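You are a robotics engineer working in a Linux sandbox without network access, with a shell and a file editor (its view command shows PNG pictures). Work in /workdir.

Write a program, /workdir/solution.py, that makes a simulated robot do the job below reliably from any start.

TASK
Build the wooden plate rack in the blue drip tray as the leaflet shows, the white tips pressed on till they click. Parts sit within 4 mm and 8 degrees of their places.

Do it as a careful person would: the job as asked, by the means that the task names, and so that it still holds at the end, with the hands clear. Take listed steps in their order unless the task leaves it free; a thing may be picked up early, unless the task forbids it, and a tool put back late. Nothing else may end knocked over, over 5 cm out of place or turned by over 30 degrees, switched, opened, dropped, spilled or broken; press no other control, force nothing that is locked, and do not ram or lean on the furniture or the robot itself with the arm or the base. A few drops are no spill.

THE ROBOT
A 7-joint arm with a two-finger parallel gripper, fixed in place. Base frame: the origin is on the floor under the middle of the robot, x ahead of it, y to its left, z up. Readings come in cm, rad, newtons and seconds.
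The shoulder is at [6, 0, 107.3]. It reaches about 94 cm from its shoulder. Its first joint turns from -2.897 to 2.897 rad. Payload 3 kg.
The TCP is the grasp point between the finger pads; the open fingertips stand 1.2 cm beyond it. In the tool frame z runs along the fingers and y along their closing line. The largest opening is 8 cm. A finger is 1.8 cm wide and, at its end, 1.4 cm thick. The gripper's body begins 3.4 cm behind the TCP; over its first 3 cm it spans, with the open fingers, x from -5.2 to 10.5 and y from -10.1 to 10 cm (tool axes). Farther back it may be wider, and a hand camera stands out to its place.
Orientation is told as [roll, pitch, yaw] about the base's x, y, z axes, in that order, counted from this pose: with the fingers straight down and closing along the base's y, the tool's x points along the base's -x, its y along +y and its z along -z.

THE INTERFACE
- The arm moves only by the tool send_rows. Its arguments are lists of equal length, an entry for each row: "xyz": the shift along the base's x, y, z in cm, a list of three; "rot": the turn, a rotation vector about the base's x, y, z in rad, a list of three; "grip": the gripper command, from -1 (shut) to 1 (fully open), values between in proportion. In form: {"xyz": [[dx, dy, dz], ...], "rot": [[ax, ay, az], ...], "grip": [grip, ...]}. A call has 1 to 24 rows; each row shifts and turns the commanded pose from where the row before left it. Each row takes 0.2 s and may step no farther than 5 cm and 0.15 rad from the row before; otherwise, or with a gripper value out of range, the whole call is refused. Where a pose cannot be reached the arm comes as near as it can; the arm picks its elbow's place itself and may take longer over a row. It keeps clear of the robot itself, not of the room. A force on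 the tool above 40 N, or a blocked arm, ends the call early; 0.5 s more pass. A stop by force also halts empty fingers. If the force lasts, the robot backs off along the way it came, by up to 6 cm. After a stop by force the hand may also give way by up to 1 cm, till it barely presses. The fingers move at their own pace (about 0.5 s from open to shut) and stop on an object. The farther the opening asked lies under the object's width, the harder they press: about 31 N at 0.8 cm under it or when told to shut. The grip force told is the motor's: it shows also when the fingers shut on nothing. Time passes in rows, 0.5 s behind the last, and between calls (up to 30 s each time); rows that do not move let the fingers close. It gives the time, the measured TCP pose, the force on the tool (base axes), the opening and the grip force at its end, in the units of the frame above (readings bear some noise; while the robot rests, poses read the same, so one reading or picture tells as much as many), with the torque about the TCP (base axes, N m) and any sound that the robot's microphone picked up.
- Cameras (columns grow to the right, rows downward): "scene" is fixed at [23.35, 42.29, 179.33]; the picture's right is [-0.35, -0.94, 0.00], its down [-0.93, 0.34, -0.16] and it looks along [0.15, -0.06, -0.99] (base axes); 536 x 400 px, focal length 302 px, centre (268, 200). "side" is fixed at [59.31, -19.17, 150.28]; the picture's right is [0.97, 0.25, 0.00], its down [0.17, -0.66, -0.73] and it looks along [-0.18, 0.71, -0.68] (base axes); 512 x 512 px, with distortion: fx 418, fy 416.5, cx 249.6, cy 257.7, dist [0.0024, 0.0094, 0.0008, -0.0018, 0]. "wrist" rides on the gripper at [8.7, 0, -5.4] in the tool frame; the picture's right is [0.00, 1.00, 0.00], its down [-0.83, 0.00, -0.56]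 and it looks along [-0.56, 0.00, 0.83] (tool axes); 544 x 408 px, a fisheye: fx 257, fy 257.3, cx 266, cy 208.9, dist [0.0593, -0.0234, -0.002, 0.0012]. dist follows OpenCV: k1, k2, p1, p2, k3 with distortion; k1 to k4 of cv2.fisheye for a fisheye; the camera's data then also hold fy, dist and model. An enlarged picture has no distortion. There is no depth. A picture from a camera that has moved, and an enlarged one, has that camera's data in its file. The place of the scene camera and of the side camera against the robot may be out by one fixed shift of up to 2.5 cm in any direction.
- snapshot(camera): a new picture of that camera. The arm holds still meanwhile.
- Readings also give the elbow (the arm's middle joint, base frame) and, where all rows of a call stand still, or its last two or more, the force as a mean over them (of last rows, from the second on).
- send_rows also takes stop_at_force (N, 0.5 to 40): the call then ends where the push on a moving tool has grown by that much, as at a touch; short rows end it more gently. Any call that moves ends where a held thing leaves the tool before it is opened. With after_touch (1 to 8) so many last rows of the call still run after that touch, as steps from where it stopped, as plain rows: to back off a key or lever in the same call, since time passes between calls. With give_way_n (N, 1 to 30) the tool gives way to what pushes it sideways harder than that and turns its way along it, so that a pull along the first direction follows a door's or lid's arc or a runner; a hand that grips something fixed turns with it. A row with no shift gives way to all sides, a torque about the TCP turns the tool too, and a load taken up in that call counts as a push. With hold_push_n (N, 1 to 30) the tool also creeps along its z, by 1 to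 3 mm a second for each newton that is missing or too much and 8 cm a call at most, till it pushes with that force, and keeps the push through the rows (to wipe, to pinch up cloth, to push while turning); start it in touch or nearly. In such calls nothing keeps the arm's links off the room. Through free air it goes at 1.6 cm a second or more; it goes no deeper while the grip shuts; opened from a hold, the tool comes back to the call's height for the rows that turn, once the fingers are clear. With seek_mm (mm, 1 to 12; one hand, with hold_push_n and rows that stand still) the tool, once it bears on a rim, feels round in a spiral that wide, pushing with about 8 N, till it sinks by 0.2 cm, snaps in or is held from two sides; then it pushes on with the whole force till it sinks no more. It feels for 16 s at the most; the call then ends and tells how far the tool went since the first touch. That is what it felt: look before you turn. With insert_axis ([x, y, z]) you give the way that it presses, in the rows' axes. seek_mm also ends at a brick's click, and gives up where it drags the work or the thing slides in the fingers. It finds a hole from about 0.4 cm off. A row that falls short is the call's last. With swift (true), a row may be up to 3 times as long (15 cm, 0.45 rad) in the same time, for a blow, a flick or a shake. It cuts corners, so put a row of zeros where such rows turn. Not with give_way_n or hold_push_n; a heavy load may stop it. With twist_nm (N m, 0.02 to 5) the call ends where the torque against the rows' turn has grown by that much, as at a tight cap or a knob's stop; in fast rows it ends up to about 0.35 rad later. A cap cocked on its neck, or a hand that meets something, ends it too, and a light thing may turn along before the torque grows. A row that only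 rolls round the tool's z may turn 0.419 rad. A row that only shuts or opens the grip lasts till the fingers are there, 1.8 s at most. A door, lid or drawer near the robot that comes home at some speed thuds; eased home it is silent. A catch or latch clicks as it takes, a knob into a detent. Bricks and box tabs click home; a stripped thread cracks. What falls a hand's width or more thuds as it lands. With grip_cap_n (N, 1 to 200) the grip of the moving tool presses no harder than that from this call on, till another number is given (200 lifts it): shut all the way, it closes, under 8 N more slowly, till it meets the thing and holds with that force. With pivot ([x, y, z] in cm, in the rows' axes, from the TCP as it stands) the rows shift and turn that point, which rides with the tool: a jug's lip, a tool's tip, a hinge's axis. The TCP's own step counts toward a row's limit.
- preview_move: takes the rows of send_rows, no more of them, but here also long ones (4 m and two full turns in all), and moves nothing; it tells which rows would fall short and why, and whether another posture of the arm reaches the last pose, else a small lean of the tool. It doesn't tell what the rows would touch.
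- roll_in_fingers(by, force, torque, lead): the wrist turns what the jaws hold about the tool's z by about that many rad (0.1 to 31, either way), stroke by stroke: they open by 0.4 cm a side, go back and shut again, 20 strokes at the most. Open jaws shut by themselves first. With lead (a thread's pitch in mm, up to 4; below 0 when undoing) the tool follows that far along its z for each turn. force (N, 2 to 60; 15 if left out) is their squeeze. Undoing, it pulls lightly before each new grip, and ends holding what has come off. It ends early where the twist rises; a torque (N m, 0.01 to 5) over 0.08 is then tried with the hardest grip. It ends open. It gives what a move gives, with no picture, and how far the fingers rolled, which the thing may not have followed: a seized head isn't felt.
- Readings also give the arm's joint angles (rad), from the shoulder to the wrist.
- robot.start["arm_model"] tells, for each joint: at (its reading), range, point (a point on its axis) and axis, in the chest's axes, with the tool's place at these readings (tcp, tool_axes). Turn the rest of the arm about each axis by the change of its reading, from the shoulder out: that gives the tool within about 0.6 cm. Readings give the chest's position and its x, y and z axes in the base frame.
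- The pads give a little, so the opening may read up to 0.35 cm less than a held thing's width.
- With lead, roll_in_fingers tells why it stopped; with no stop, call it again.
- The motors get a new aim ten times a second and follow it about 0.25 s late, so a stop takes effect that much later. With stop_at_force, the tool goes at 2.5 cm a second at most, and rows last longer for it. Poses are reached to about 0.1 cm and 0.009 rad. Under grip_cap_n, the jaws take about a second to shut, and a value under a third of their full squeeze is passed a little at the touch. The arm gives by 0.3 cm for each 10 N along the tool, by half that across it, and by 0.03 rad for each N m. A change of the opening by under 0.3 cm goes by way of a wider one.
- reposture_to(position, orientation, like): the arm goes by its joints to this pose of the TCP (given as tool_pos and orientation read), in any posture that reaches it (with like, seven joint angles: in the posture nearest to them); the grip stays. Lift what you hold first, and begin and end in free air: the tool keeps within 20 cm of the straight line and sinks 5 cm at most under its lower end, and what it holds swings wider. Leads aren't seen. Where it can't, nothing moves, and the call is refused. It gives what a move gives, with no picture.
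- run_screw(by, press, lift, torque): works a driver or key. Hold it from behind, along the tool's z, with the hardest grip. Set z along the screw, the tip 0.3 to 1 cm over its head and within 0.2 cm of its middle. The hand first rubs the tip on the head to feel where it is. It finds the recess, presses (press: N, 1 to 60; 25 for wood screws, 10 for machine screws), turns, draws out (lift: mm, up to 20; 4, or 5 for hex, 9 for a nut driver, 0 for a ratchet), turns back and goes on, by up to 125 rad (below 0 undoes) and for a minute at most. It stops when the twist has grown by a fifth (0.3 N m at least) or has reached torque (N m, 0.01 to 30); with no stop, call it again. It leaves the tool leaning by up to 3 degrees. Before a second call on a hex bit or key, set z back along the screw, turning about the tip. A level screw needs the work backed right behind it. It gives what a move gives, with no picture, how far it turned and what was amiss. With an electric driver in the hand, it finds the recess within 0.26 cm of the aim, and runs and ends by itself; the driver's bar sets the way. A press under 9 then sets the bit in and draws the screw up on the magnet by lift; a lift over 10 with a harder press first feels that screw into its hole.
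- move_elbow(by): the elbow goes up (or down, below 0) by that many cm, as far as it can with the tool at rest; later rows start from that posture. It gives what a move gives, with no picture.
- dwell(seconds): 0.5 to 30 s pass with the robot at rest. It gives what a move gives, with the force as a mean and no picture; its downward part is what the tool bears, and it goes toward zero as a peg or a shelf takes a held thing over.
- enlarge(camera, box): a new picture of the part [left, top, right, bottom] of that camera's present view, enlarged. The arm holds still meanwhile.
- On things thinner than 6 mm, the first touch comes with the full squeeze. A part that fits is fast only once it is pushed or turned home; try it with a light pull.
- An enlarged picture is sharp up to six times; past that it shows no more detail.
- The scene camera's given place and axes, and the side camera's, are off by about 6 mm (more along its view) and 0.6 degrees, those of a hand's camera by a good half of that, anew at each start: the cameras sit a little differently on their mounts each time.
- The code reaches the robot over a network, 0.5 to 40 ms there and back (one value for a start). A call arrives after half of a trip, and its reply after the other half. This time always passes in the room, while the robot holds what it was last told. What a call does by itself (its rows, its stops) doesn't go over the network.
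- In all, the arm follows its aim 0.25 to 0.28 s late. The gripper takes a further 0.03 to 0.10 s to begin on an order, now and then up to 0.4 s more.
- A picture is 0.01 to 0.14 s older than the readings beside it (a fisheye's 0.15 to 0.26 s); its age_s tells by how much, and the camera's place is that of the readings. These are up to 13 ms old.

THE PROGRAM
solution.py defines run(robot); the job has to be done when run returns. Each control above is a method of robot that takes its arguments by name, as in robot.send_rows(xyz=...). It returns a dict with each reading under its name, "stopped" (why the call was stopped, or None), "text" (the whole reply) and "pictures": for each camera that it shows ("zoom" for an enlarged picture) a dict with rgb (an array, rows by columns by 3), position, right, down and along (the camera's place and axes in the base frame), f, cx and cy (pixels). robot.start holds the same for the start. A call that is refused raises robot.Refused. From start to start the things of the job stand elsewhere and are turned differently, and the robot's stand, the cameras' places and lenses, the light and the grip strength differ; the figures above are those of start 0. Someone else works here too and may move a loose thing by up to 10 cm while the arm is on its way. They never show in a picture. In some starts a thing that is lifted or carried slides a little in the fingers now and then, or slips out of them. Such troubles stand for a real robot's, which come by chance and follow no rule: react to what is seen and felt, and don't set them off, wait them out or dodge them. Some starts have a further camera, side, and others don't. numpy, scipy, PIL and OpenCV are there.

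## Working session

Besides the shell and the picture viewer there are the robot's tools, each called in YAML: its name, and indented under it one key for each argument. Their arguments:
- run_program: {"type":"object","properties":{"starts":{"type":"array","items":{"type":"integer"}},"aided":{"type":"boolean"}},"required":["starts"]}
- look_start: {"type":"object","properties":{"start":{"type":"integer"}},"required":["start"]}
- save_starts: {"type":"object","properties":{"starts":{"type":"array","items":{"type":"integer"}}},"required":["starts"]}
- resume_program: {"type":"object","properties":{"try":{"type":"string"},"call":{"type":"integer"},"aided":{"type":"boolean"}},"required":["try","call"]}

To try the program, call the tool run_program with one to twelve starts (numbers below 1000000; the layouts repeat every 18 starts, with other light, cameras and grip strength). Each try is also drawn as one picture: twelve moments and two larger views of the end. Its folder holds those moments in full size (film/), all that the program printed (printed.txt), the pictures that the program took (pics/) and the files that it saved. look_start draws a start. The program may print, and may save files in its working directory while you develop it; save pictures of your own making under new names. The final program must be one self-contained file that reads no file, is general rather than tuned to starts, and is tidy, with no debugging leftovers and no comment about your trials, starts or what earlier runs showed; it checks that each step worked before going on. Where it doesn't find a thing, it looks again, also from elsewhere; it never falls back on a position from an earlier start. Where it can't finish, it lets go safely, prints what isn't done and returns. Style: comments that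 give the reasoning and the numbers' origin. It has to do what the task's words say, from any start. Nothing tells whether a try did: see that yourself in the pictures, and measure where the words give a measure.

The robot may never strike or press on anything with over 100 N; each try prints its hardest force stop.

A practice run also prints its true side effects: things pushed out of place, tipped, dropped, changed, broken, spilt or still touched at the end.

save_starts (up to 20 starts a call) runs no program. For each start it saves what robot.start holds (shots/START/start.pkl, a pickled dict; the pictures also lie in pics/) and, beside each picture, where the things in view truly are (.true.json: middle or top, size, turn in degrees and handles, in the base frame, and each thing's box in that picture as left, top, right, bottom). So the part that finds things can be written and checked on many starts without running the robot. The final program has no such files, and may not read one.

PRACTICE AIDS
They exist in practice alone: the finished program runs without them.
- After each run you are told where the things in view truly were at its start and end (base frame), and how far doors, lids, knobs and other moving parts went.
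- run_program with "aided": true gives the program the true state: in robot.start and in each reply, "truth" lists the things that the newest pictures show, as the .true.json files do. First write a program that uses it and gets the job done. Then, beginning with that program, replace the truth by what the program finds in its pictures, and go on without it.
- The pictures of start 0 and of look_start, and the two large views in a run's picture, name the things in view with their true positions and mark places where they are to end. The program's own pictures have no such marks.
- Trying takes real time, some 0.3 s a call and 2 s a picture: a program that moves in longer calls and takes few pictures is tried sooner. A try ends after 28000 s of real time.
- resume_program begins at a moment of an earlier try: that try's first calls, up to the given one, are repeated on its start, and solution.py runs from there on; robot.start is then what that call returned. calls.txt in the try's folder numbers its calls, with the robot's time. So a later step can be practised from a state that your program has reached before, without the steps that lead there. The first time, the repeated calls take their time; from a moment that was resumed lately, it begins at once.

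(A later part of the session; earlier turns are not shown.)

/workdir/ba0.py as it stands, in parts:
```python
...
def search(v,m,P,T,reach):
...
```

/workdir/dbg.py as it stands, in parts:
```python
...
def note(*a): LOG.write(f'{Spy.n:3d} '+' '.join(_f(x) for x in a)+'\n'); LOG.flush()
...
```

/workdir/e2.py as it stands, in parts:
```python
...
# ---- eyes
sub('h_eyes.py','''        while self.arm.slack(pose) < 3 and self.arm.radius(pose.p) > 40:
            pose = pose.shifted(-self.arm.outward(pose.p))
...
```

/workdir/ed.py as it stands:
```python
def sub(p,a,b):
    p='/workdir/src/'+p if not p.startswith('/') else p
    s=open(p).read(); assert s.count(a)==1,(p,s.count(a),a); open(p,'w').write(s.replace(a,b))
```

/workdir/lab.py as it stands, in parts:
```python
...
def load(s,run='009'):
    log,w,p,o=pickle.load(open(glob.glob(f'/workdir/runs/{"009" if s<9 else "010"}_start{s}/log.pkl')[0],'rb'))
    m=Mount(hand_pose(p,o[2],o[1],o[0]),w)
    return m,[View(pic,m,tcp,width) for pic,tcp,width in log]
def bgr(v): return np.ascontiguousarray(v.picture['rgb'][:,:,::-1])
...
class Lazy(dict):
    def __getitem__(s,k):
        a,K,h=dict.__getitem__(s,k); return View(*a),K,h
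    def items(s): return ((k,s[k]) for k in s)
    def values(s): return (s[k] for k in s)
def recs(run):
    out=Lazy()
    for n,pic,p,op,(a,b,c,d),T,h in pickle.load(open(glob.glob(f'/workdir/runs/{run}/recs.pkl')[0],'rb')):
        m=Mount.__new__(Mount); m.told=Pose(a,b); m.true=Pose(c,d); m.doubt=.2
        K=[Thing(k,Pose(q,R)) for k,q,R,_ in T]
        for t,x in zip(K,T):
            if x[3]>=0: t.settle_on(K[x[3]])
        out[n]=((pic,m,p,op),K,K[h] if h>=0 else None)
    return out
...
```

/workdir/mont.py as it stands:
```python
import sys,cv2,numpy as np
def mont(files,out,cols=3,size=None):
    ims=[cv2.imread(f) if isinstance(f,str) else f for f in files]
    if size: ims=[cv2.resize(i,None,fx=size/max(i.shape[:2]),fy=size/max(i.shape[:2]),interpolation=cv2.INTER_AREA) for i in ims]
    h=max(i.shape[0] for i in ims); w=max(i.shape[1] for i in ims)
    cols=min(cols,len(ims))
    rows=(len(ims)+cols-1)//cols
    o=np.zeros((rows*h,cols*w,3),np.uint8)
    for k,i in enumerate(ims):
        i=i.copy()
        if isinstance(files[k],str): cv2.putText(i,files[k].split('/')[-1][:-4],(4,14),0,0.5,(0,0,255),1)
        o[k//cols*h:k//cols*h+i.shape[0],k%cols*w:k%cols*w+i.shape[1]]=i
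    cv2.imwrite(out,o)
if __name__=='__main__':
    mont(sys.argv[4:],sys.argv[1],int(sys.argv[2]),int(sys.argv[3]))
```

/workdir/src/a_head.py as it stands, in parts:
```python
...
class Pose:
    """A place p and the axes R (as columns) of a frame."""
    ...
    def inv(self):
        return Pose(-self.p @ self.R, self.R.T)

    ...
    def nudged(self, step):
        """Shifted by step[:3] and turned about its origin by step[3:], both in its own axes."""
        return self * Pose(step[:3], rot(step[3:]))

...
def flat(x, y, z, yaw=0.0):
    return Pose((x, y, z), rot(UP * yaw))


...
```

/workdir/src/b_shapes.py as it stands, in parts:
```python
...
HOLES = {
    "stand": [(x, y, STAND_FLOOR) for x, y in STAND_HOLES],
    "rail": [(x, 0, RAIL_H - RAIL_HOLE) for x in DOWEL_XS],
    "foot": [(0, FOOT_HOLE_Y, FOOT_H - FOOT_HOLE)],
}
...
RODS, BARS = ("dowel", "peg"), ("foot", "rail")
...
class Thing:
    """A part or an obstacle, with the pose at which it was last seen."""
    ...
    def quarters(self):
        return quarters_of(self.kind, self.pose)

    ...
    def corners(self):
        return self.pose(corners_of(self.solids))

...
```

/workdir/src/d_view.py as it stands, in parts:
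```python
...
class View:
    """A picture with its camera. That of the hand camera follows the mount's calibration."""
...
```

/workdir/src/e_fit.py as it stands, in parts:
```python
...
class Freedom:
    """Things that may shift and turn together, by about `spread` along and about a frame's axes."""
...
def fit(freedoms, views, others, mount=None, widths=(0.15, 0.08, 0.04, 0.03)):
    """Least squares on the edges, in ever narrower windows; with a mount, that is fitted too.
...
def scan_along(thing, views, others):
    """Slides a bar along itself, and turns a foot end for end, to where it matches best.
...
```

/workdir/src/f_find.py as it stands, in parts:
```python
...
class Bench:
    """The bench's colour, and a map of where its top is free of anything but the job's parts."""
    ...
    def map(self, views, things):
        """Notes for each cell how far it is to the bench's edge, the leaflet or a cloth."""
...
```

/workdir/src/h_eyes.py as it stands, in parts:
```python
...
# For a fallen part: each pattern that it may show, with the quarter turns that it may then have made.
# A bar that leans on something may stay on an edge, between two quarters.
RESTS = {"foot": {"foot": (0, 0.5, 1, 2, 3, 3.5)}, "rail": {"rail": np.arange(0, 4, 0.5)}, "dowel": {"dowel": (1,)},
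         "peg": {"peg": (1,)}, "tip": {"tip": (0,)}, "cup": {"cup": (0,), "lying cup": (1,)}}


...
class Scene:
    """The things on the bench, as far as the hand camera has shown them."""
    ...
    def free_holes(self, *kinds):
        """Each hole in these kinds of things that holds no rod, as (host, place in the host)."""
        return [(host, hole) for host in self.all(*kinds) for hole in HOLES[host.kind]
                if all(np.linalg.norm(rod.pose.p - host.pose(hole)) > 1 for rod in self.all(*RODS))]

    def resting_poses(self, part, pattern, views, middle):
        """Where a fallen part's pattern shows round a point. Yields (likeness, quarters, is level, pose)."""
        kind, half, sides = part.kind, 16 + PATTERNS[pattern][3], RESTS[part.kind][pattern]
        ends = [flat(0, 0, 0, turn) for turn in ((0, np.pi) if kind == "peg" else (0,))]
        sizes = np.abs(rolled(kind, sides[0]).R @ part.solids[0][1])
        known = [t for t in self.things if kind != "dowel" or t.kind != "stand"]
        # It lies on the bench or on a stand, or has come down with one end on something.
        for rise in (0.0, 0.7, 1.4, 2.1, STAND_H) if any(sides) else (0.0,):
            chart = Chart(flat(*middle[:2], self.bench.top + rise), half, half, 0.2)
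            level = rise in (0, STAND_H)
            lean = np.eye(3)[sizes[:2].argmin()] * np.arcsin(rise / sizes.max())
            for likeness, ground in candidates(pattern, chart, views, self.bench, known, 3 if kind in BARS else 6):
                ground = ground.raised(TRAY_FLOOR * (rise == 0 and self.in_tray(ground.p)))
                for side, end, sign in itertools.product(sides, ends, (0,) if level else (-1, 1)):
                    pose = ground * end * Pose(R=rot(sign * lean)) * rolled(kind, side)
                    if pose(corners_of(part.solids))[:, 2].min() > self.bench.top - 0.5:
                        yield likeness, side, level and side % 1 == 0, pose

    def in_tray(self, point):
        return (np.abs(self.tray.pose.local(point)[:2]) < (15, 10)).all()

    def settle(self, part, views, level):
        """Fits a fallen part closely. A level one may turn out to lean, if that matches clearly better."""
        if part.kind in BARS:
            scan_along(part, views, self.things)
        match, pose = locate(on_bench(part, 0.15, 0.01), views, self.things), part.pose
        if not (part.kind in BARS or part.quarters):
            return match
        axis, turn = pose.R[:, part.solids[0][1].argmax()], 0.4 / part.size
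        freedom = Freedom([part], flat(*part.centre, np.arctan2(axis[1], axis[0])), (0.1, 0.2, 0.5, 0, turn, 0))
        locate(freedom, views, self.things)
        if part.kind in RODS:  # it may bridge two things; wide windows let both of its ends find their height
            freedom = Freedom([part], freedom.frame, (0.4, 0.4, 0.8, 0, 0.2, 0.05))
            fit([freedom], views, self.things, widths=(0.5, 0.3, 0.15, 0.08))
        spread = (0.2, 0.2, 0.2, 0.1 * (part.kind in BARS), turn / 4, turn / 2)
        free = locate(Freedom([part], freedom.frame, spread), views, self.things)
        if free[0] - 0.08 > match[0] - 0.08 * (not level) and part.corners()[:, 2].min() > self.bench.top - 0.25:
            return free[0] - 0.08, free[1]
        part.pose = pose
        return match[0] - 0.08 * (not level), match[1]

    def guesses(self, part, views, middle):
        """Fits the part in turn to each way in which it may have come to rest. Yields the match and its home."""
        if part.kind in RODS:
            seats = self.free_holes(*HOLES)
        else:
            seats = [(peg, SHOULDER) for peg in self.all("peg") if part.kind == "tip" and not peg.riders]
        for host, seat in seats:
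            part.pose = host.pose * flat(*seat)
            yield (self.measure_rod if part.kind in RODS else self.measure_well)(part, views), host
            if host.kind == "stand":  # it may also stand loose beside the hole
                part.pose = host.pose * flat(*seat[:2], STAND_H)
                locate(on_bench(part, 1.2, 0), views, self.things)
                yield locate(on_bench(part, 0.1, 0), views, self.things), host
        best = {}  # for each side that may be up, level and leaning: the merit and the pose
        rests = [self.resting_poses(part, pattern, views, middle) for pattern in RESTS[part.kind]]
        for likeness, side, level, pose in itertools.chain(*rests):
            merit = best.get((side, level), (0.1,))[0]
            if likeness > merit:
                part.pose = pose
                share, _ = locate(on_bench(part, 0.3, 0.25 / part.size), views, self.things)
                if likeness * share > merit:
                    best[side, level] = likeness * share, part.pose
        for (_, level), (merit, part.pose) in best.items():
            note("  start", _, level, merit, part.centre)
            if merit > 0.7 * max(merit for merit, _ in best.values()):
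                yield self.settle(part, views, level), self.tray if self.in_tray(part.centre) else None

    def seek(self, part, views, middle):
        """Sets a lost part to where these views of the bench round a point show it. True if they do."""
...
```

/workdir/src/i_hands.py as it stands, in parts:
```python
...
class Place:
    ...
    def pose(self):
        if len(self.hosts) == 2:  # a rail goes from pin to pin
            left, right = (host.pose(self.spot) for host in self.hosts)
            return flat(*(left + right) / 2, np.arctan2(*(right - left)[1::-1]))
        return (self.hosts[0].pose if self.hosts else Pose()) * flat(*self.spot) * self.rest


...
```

```bash
cd /workdir; grep -h FK runs/035*/notes.txt | cut -c5-200 | sort -k3,3n | awk 'NR%3==0 || $3>0.3 || $3<-0.3'
```

```text
FK foot -0.50 -0.74 dj [-0.43 0.44 -0.30] axis [-0.59 0.69 -0.41] [-0.64 0.63 -0.43] fore [0.73 0.24 -0.64] [0.74 0.37 -0.56] gap 32.80
FK foot -0.01 -1.34 dj [-0.077 0.19 -0.043] axis [-0.53 0.85 -0.007] [-0.54 0.84 -0.007] fore [0.54 0.33 -0.78] [0.69 0.45 -0.56] gap 25.78
FK foot -0.00 2.12 dj [0.52 -0.83 -0.007] axis [-0.59 0.81 0.000] [-0.48 0.88 -0.001] fore [0.51 0.37 -0.78] [0.72 0.40 -0.56] gap 25.57
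FK foot 0.00 -0.42 dj [1.94 -0.44 0.068] axis [-0.99 0.14 -0.003] [-0.93 0.36 -0.004] fore [0.079 0.54 -0.84] [0.30 0.77 -0.56] gap 28.89
FK foot 0.00 0.87 dj [2.07 -0.52 -0.013] axis [-0.99 0.12 -0.004] [-0.93 0.36 -0.003] fore [0.080 0.62 -0.78] [0.30 0.77 -0.56] gap 28.31
FK foot 0.00 2.12 dj [0.60 -0.98 -0.013] axis [-0.58 0.81 0.000] [-0.48 0.88 0.001] fore [0.50 0.36 -0.79] [0.72 0.40 -0.56] gap 25.95
FK rail -0.00 -1.49 dj [0.61 -0.56 -0.005] axis [-0.76 0.65 -0.002] [-0.69 0.72 -0.002] fore [0.21 0.24 -0.95] [0.60 0.57 -0.56] gap 47.68
FK rail -0.00 1.19 dj [4.01 -0.51 0.023] axis [-0.99 -0.11 -0.000] [-0.94 0.35 0.001] fore [-0.040 0.38 -0.93] [0.29 0.77 -0.56] gap 39.23
FK rail -0.00 1.26 dj [-0.063 0.19 -0.017] axis [-0.25 0.97 0.002] [-0.27 0.96 0.003] fore [0.29 0.077 -0.95] [0.79 0.22 -0.56] gap 39.86
FK foot 0.06 -0.33 dj [-0.019 -0.007 -0.077] axis [-0.26 0.97 0.023] [-0.26 0.96 0.024] fore [0.64 0.19 -0.75] [0.79 0.23 -0.56] gap 24.55
FK foot 0.24 0.74 dj [1.20 -1.19 0.17] axis [-0.78 0.62 -0.11] [-0.64 0.75 -0.15] fore [0.49 0.48 -0.73] [0.68 0.47 -0.56] gap 26.81
FK foot 0.25 0.77 dj [1.44 -1.30 0.19] axis [-0.82 0.57 -0.11] [-0.66 0.73 -0.16] fore [0.45 0.51 -0.73] [0.67 0.48 -0.56] gap 27.65
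FK foot 0.39 -0.96 dj [1.78 1.78 0.58] axis [0.78 0.59 0.18] [0.57 0.78 0.27] fore [0.45 -0.34 -0.83] [0.75 -0.35 -0.56] gap 29.68
```

```bash
cd /workdir; cat > t44.py <<'EOF'
from lab import *
out={}
ims=[]
for run,ends in (('035_start202',(43,51,59,67,100,108)),('035_start213',(41,49,56,82,90,98,106,151,158)),('035_start203',(42,49,87,95,102))):
    raw=pickle.load(open(f'runs/{run}/recs.pkl','rb')); ns=[r[0] for r in raw]
    R=recs(run); V=[R[k][0] for k in ns[:6]]; K=R[ends[0]][1]
    for v in V: v.mount=R[ends[0]][0].mount
    b=Bench(K[0],V); b.map(V,R[[k for k in ns if len([t for t in R[k][1] if t.kind=='tip'])==2][0]][1])
    for e in ends:
        i=ns.index(e); out[run,e]=([dict.__getitem__(R,k) for k in ns[i-2:i+1]],b)
    if run[-3:]=='202': ims+=[bgr(R[k][0]) for k in ns[ns.index(67)-2:ns.index(67)+1]]
    if run[-3:]=='203': ims+=[bgr(R[k][0]) for k in ns[ns.index(87)-2:ns.index(87)+1]]
pickle.dump(out,open('/tmp/seek.pkl','wb'))
mont(ims,'m.png',3,544)
EOF
OMP_NUM_THREADS=1 python3 t44.py
```

```text
(no output)
```

View /workdir/m.png

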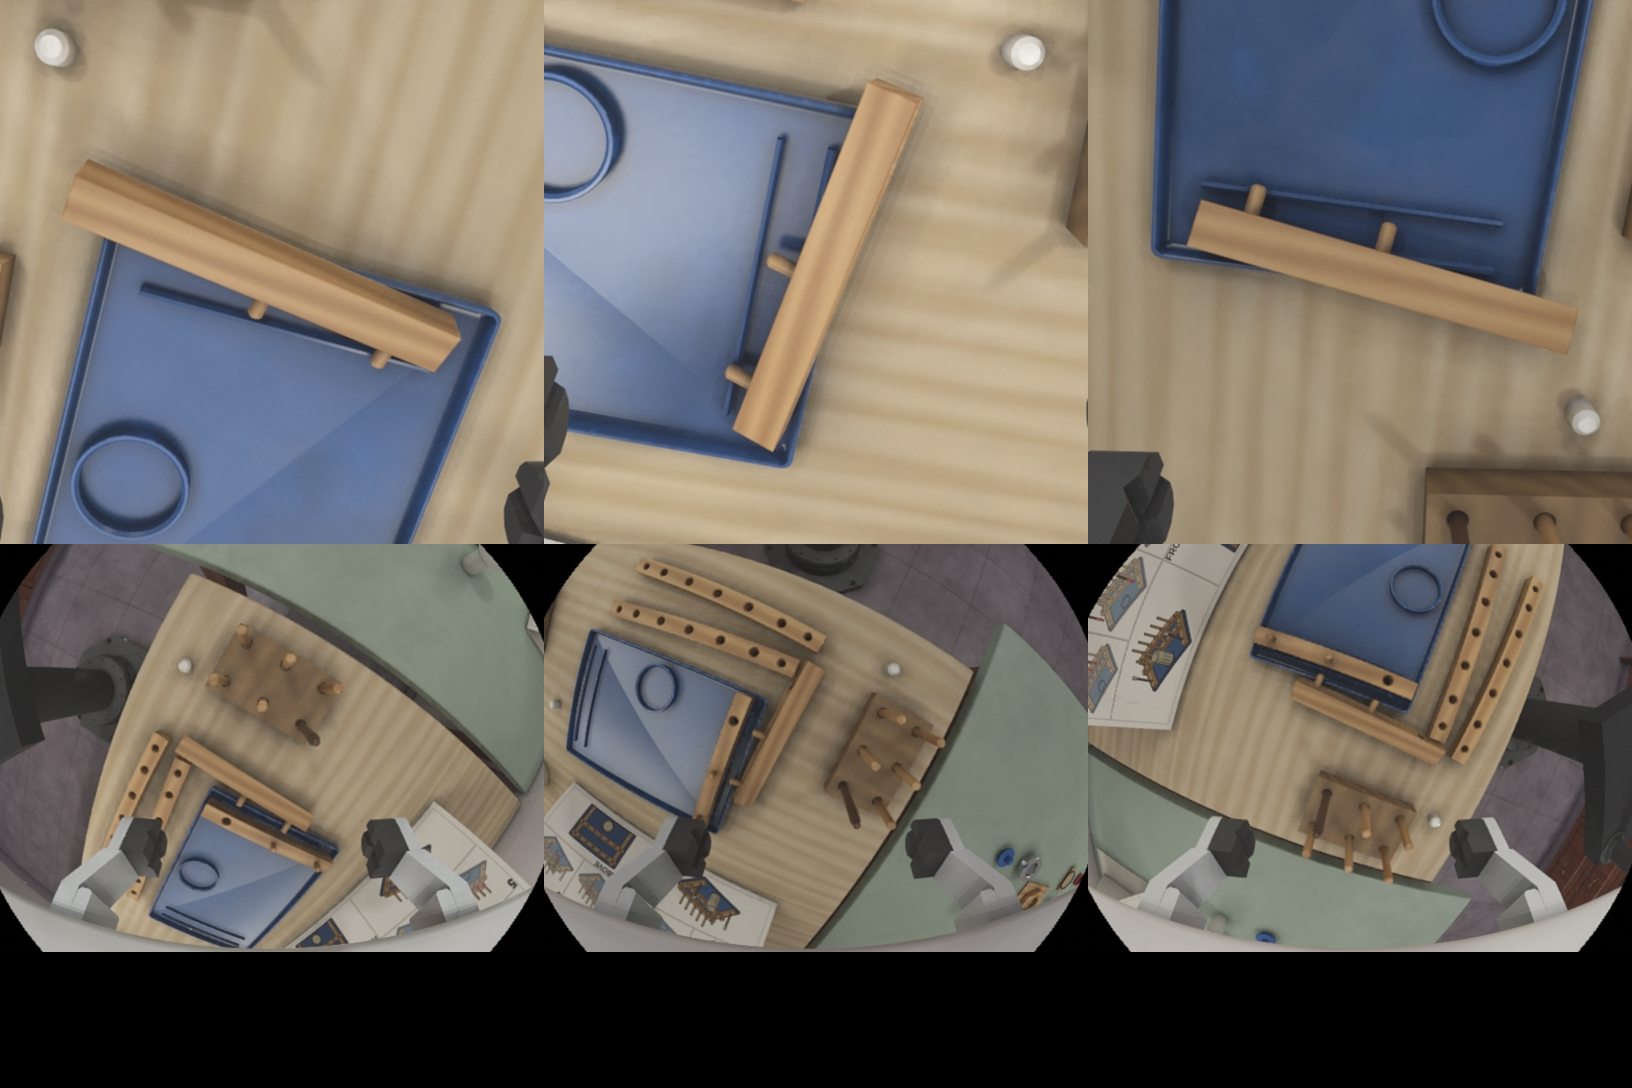

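```bash
cd /workdir; cat > e_.py <<'EOF'
from ed import sub
sub('h_eyes.py','''# A bar that leans on something may stay on an edge, between two quarters.
RESTS = {"foot": {"foot": (0, 0.5, 1, 2, 3, 3.5)}, "rail": {"rail": np.arange(0, 4, 0.5)}, "dowel": {"dowel": (1,)},
         "peg": {"peg": (1,)}, "tip": {"tip": (0,)}, "cup": {"cup": (0,), "lying cup": (1,)}}
''','''RESTS = {"foot": {"foot": (0, 1, 2, 3)}, "rail": {"rail": (0, 1, 2, 3)}, "dowel": {"dowel": (1,)},
         "peg": {"peg": (1,)}, "tip": {"tip": (0,)}, "cup": {"cup": (0,), "lying cup": (1,)}}
''')
sub('h_eyes.py','level and side % 1 == 0, pose','level, pose')
sub('h_eyes.py','''    def guesses(self, part, views, middle):
''','''    def settle_askew(self, bar, views, starts):
        """Fits a bar that other things prop up, so that it may lean and be rolled by any angle."""
        best = (0.0, 0), bar.pose
        for _ in range(3):
            for start, roll in itertools.product(starts, (0, -0.3, 0.3, -0.6, 0.6)):
                bar.pose = start
                axis = start.R[:, bar.solids[0][1].argmax()]
                frame = flat(*bar.centre, np.arctan2(axis[1], axis[0]))
                bar.pose = frame.nudged((0, 0, 0, roll, 0, 0)) * frame.inv() * start
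                search(Freedom([bar], frame, (0, 0.3, 0.4, 0, 0.5 / bar.size, 0)), views, self.things)
                freedom = Freedom([bar], frame, (0.5, 0.5, 0.5, 0.3, 0.06, 0.04))
                match = fit([freedom], views, self.things, widths=(0.35, 0.25, 0.15, 0.08, 0.04))[bar]
                if match > best[0] and bar.corners()[:, 2].min() > self.bench.top - 0.25:
                    best = match, bar.pose
            bar.pose = best[1]
            note("  askew", best[0], bar.centre, bar.pose.R[2])
            scan_along(bar, views, self.things)
            starts = [bar.pose]
        return best[0][0] - 0.08, best[0][1]

    def guesses(self, part, views, middle):
''')
sub('h_eyes.py','''        for (_, level), (merit, part.pose) in best.items():
            note("  start", _, level, merit, part.centre)
            if merit > 0.7 * max(merit for merit, _ in best.values()):
                yield self.settle(part, views, level), self.tray if self.in_tray(part.centre) else None
''','''        settled = []
        for (_, level), (merit, part.pose) in best.items():
            if merit > 0.7 * max(merit for merit, _ in best.values()):
                match = self.settle(part, views, level)
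                settled.append((match[0], part.pose))
                yield match, self.tray if self.in_tray(part.centre) else None
        settled.sort(key=lambda result: -result[0])
        if part.kind in BARS and settled and 0.25 < settled[0][0] < 0.58:  # rightly fitted, it matches by more
            starts = [pose for _, pose in settled[:3]] + [last] * views[0].is_enlarged
            yield self.settle_askew(part, views, starts), self.tray if self.in_tray(part.centre) else None
''')
sub('h_eyes.py','''        if part.kind in RODS:
            seats = self.free_holes(*HOLES)
''','''        last = part.pose
        if part.kind in RODS:
            seats = self.free_holes(*HOLES)
''')
EOF
python3 e_.py
cat > t45.py <<'EOF'
from lab import *
import lab
L=[]; lab.note=lambda *a:L.append(a)
D=pickle.load(open('/tmp/seek.pkl','rb'))
MID={'202':{100:(76,36),108:(76,36),0:(52,61)},'213':{98:(60,36),106:(60,36),151:(60,36),158:(60,36),0:(26,57)},'203':{42:(64,32),49:(64,32),0:(32,59)}}
for (run,e),(S,b) in list(D.items())[int(sys.argv[1])::2]:
    if e in (108,151,158,49,42,106) and not(run[-3:]=='213' and e==49): continue
    V=[View(*x[0]) for x in S]; K=S[0][1]; s=Scene.__new__(Scene); s.things=list(K); s.tray=K[0]; s.bench=b
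    m=MID[run[-3:]]; m=np.array([*m.get(e,m[0]),60.]); p=Thing('foot',Pose(m)); t0=time.time(); L.clear(); ok=s.seek(p,V,m)
    print(run[-3:],e,V[0].is_enlarged,ok,[round(float(a[1]),2) for a in L if a[0]=='guess'],[round(float(a[1][0]),2) for a in L if a[0]=='  askew'],p.quarters,p.centre,p.pose.R[2],round(time.time()-t0),flush=True)
    if ok: pickle.dump((p.pose.p,p.pose.R),open(f'/tmp/found_{run[-3:]}_{e}.pkl','wb'))
EOF
export OMP_NUM_THREADS=1; (timeout 500 python3 t45.py 0 > o1.txt 2>&1 & timeout 500 python3 t45.py 1 > o2.txt 2>&1; wait); cat o1.txt o2.txt | sort -n
```

```text
202 100 False True [0.63, 0.58] [] 3 [76.399 35.849 75.045] [1. 0. 0.] 22
202 43 False True [0.35, 0.39, 0.15, 0.23, 0.35, 0.28, 0.34, 0.65] [0.73, 0.73, 0.73] 1 [51.696 61.4   76.605] [-0.954 -0.043 -0.298] 58
202 51 False True [0.2, 0.26, 0.32, 0.19, 0.18, 0.31, 0.34, 0.41, 0.53] [0.61, 0.61, 0.61] 1 [51.647 61.368 76.648] [-0.95  -0.045 -0.31 ] 64
202 59 False True [0.24, 0.33, 0.33, 0.11, 0.25, 0.48, 0.27, 0.36, 0.65] [0.73, 0.73, 0.73] 1 [51.718 61.439 76.554] [-0.955 -0.049 -0.294] 69
202 67 True True [0.2, 0.23, 0.25, 0.17, 0.17, 0.28, 0.18, 0.32, 0.68] [0.57, 0.76, 0.76] 1 [51.674 61.417 76.632] [-0.954 -0.051 -0.296] 78
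203 102 False False [0.31, 0.42, 0.42, 0.23, 0.38, 0.38, 0.28, 0.37, 0.44] [0.51, 0.52, 0.52] 0 [32.  59.  61.2] [0. 0. 1.] 75
203 87 False True [0.28, 0.32, 0.35, 0.21, 0.34, 0.37, 0.27, 0.31, 0.62] [0.7, 0.7, 0.7] 1 [32.133 59.202 75.266] [-0.937  0.005  0.351] 79
203 95 False True [0.31, 0.32, 0.32, 0.16, 0.26, 0.21, 0.2, 0.28, 0.48] [0.55, 0.56, 0.56] 1 [32.074 59.217 75.272] [-0.94   0.009 -0.34 ] 75
213 41 False True [0.32, 0.35, 0.33, 0.13, 0.33, 0.23, 0.24, 0.3, 0.48] [0.56, 0.56, 0.56] 1 [25.908 57.587 75.289] [-0.932 -0.008 -0.362] 81
213 49 False True [0.29, 0.3, 0.33, 0.19, 0.2, 0.25, 0.24, 0.29, 0.45] [0.52, 0.52, 0.53] 1 [25.887 57.608 75.315] [-0.926  0.012 -0.377] 78
213 56 False False [0.3, 0.41, 0.37, 0.38, 0.32, 0.28, 0.36, 0.41] [0.49, 0.49, 0.49] 0 [26.  57.  61.2] [0. 0. 1.] 74
213 82 False True [0.3, 0.38, 0.61, 0.19, 0.35, 0.3, 0.22] [] 1 [25.894 57.625 75.281] [-0.948  0.012  0.319] 53
213 90 True True [0.24, 0.3, 0.38, 0.15, 0.2, 0.25, 0.25, 0.68] [0.75, 0.76, 0.76] 1 [25.876 57.605 75.396] [-0.931  0.     0.364] 77
213 98 False True [0.55, 0.75] [] 1 [60.939 36.191 74.996] [-1. -0. -0.] 18
```

```bash
cd /workdir && ls && wc -l src/*.py && grep -n "range(3)" src/*.py
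```

```text
ba0.py
base.py
d1.py
dbg.py
drop.py
drop2.py
drop3.py
drop4.py
drop5.py
e1.py
e2.py
e3.py
e_.py
ed.py
final.py
g1.py
g2.py
g3.py
g4.py
g5.py
lab.py
m.png
m0.npy
mc.py
mc1.txt
mc2.py
mc2.txt
mkres.py
mont.py
names.py
o1.txt
o2.txt
o3.txt
o4.txt
o5.txt
o6.txt
old
ov.py
p1.py
p2.py
p3.py
pics
q.py
rel.py
runs
shots
slide2.py
slip.py
solution.py
src
st.py
start0
strip.py
t1.py
t10.py
t11.py
t12.py
t13.py
t14.py
t15.py
t16.py
t17.py
t18.py
t19.py
t2.py
t20.py
t21.py
t22.py
t23.py
t24.py
t25.py
t26.py
t27.py
t28.py
t29.py
t3.py
t30.py
t31.py
t32.py
t33.py
t34.py
t35.py
t36.py
t37.py
t38.py
t39.py
t4.py
t40.py
t41.py
t42.py
t43.py
t44.py
t45.py
t5.py
t6.py
t7.py
t8.py
t9.py
x1.py
x2.py
   113 src/a_head.py
   271 src/b_shapes.py
   147 src/c_arm.py
   143 src/d_view.py
   190 src/e_fit.py
   177 src/f_find.py
   178 src/g_plan.py
   414 src/h_eyes.py
   444 src/i_hands.py
   456 src/j_job.py
  2533 total
src/b_shapes.py:101:    for i in range(3):
src/h_eyes.py:160:            for _ in range(3):
src/h_eyes.py:343:        for _ in range(3):
src/i_hands.py:371:        for _ in range(3):
src/j_job.py:384:        for _ in range(3):
```

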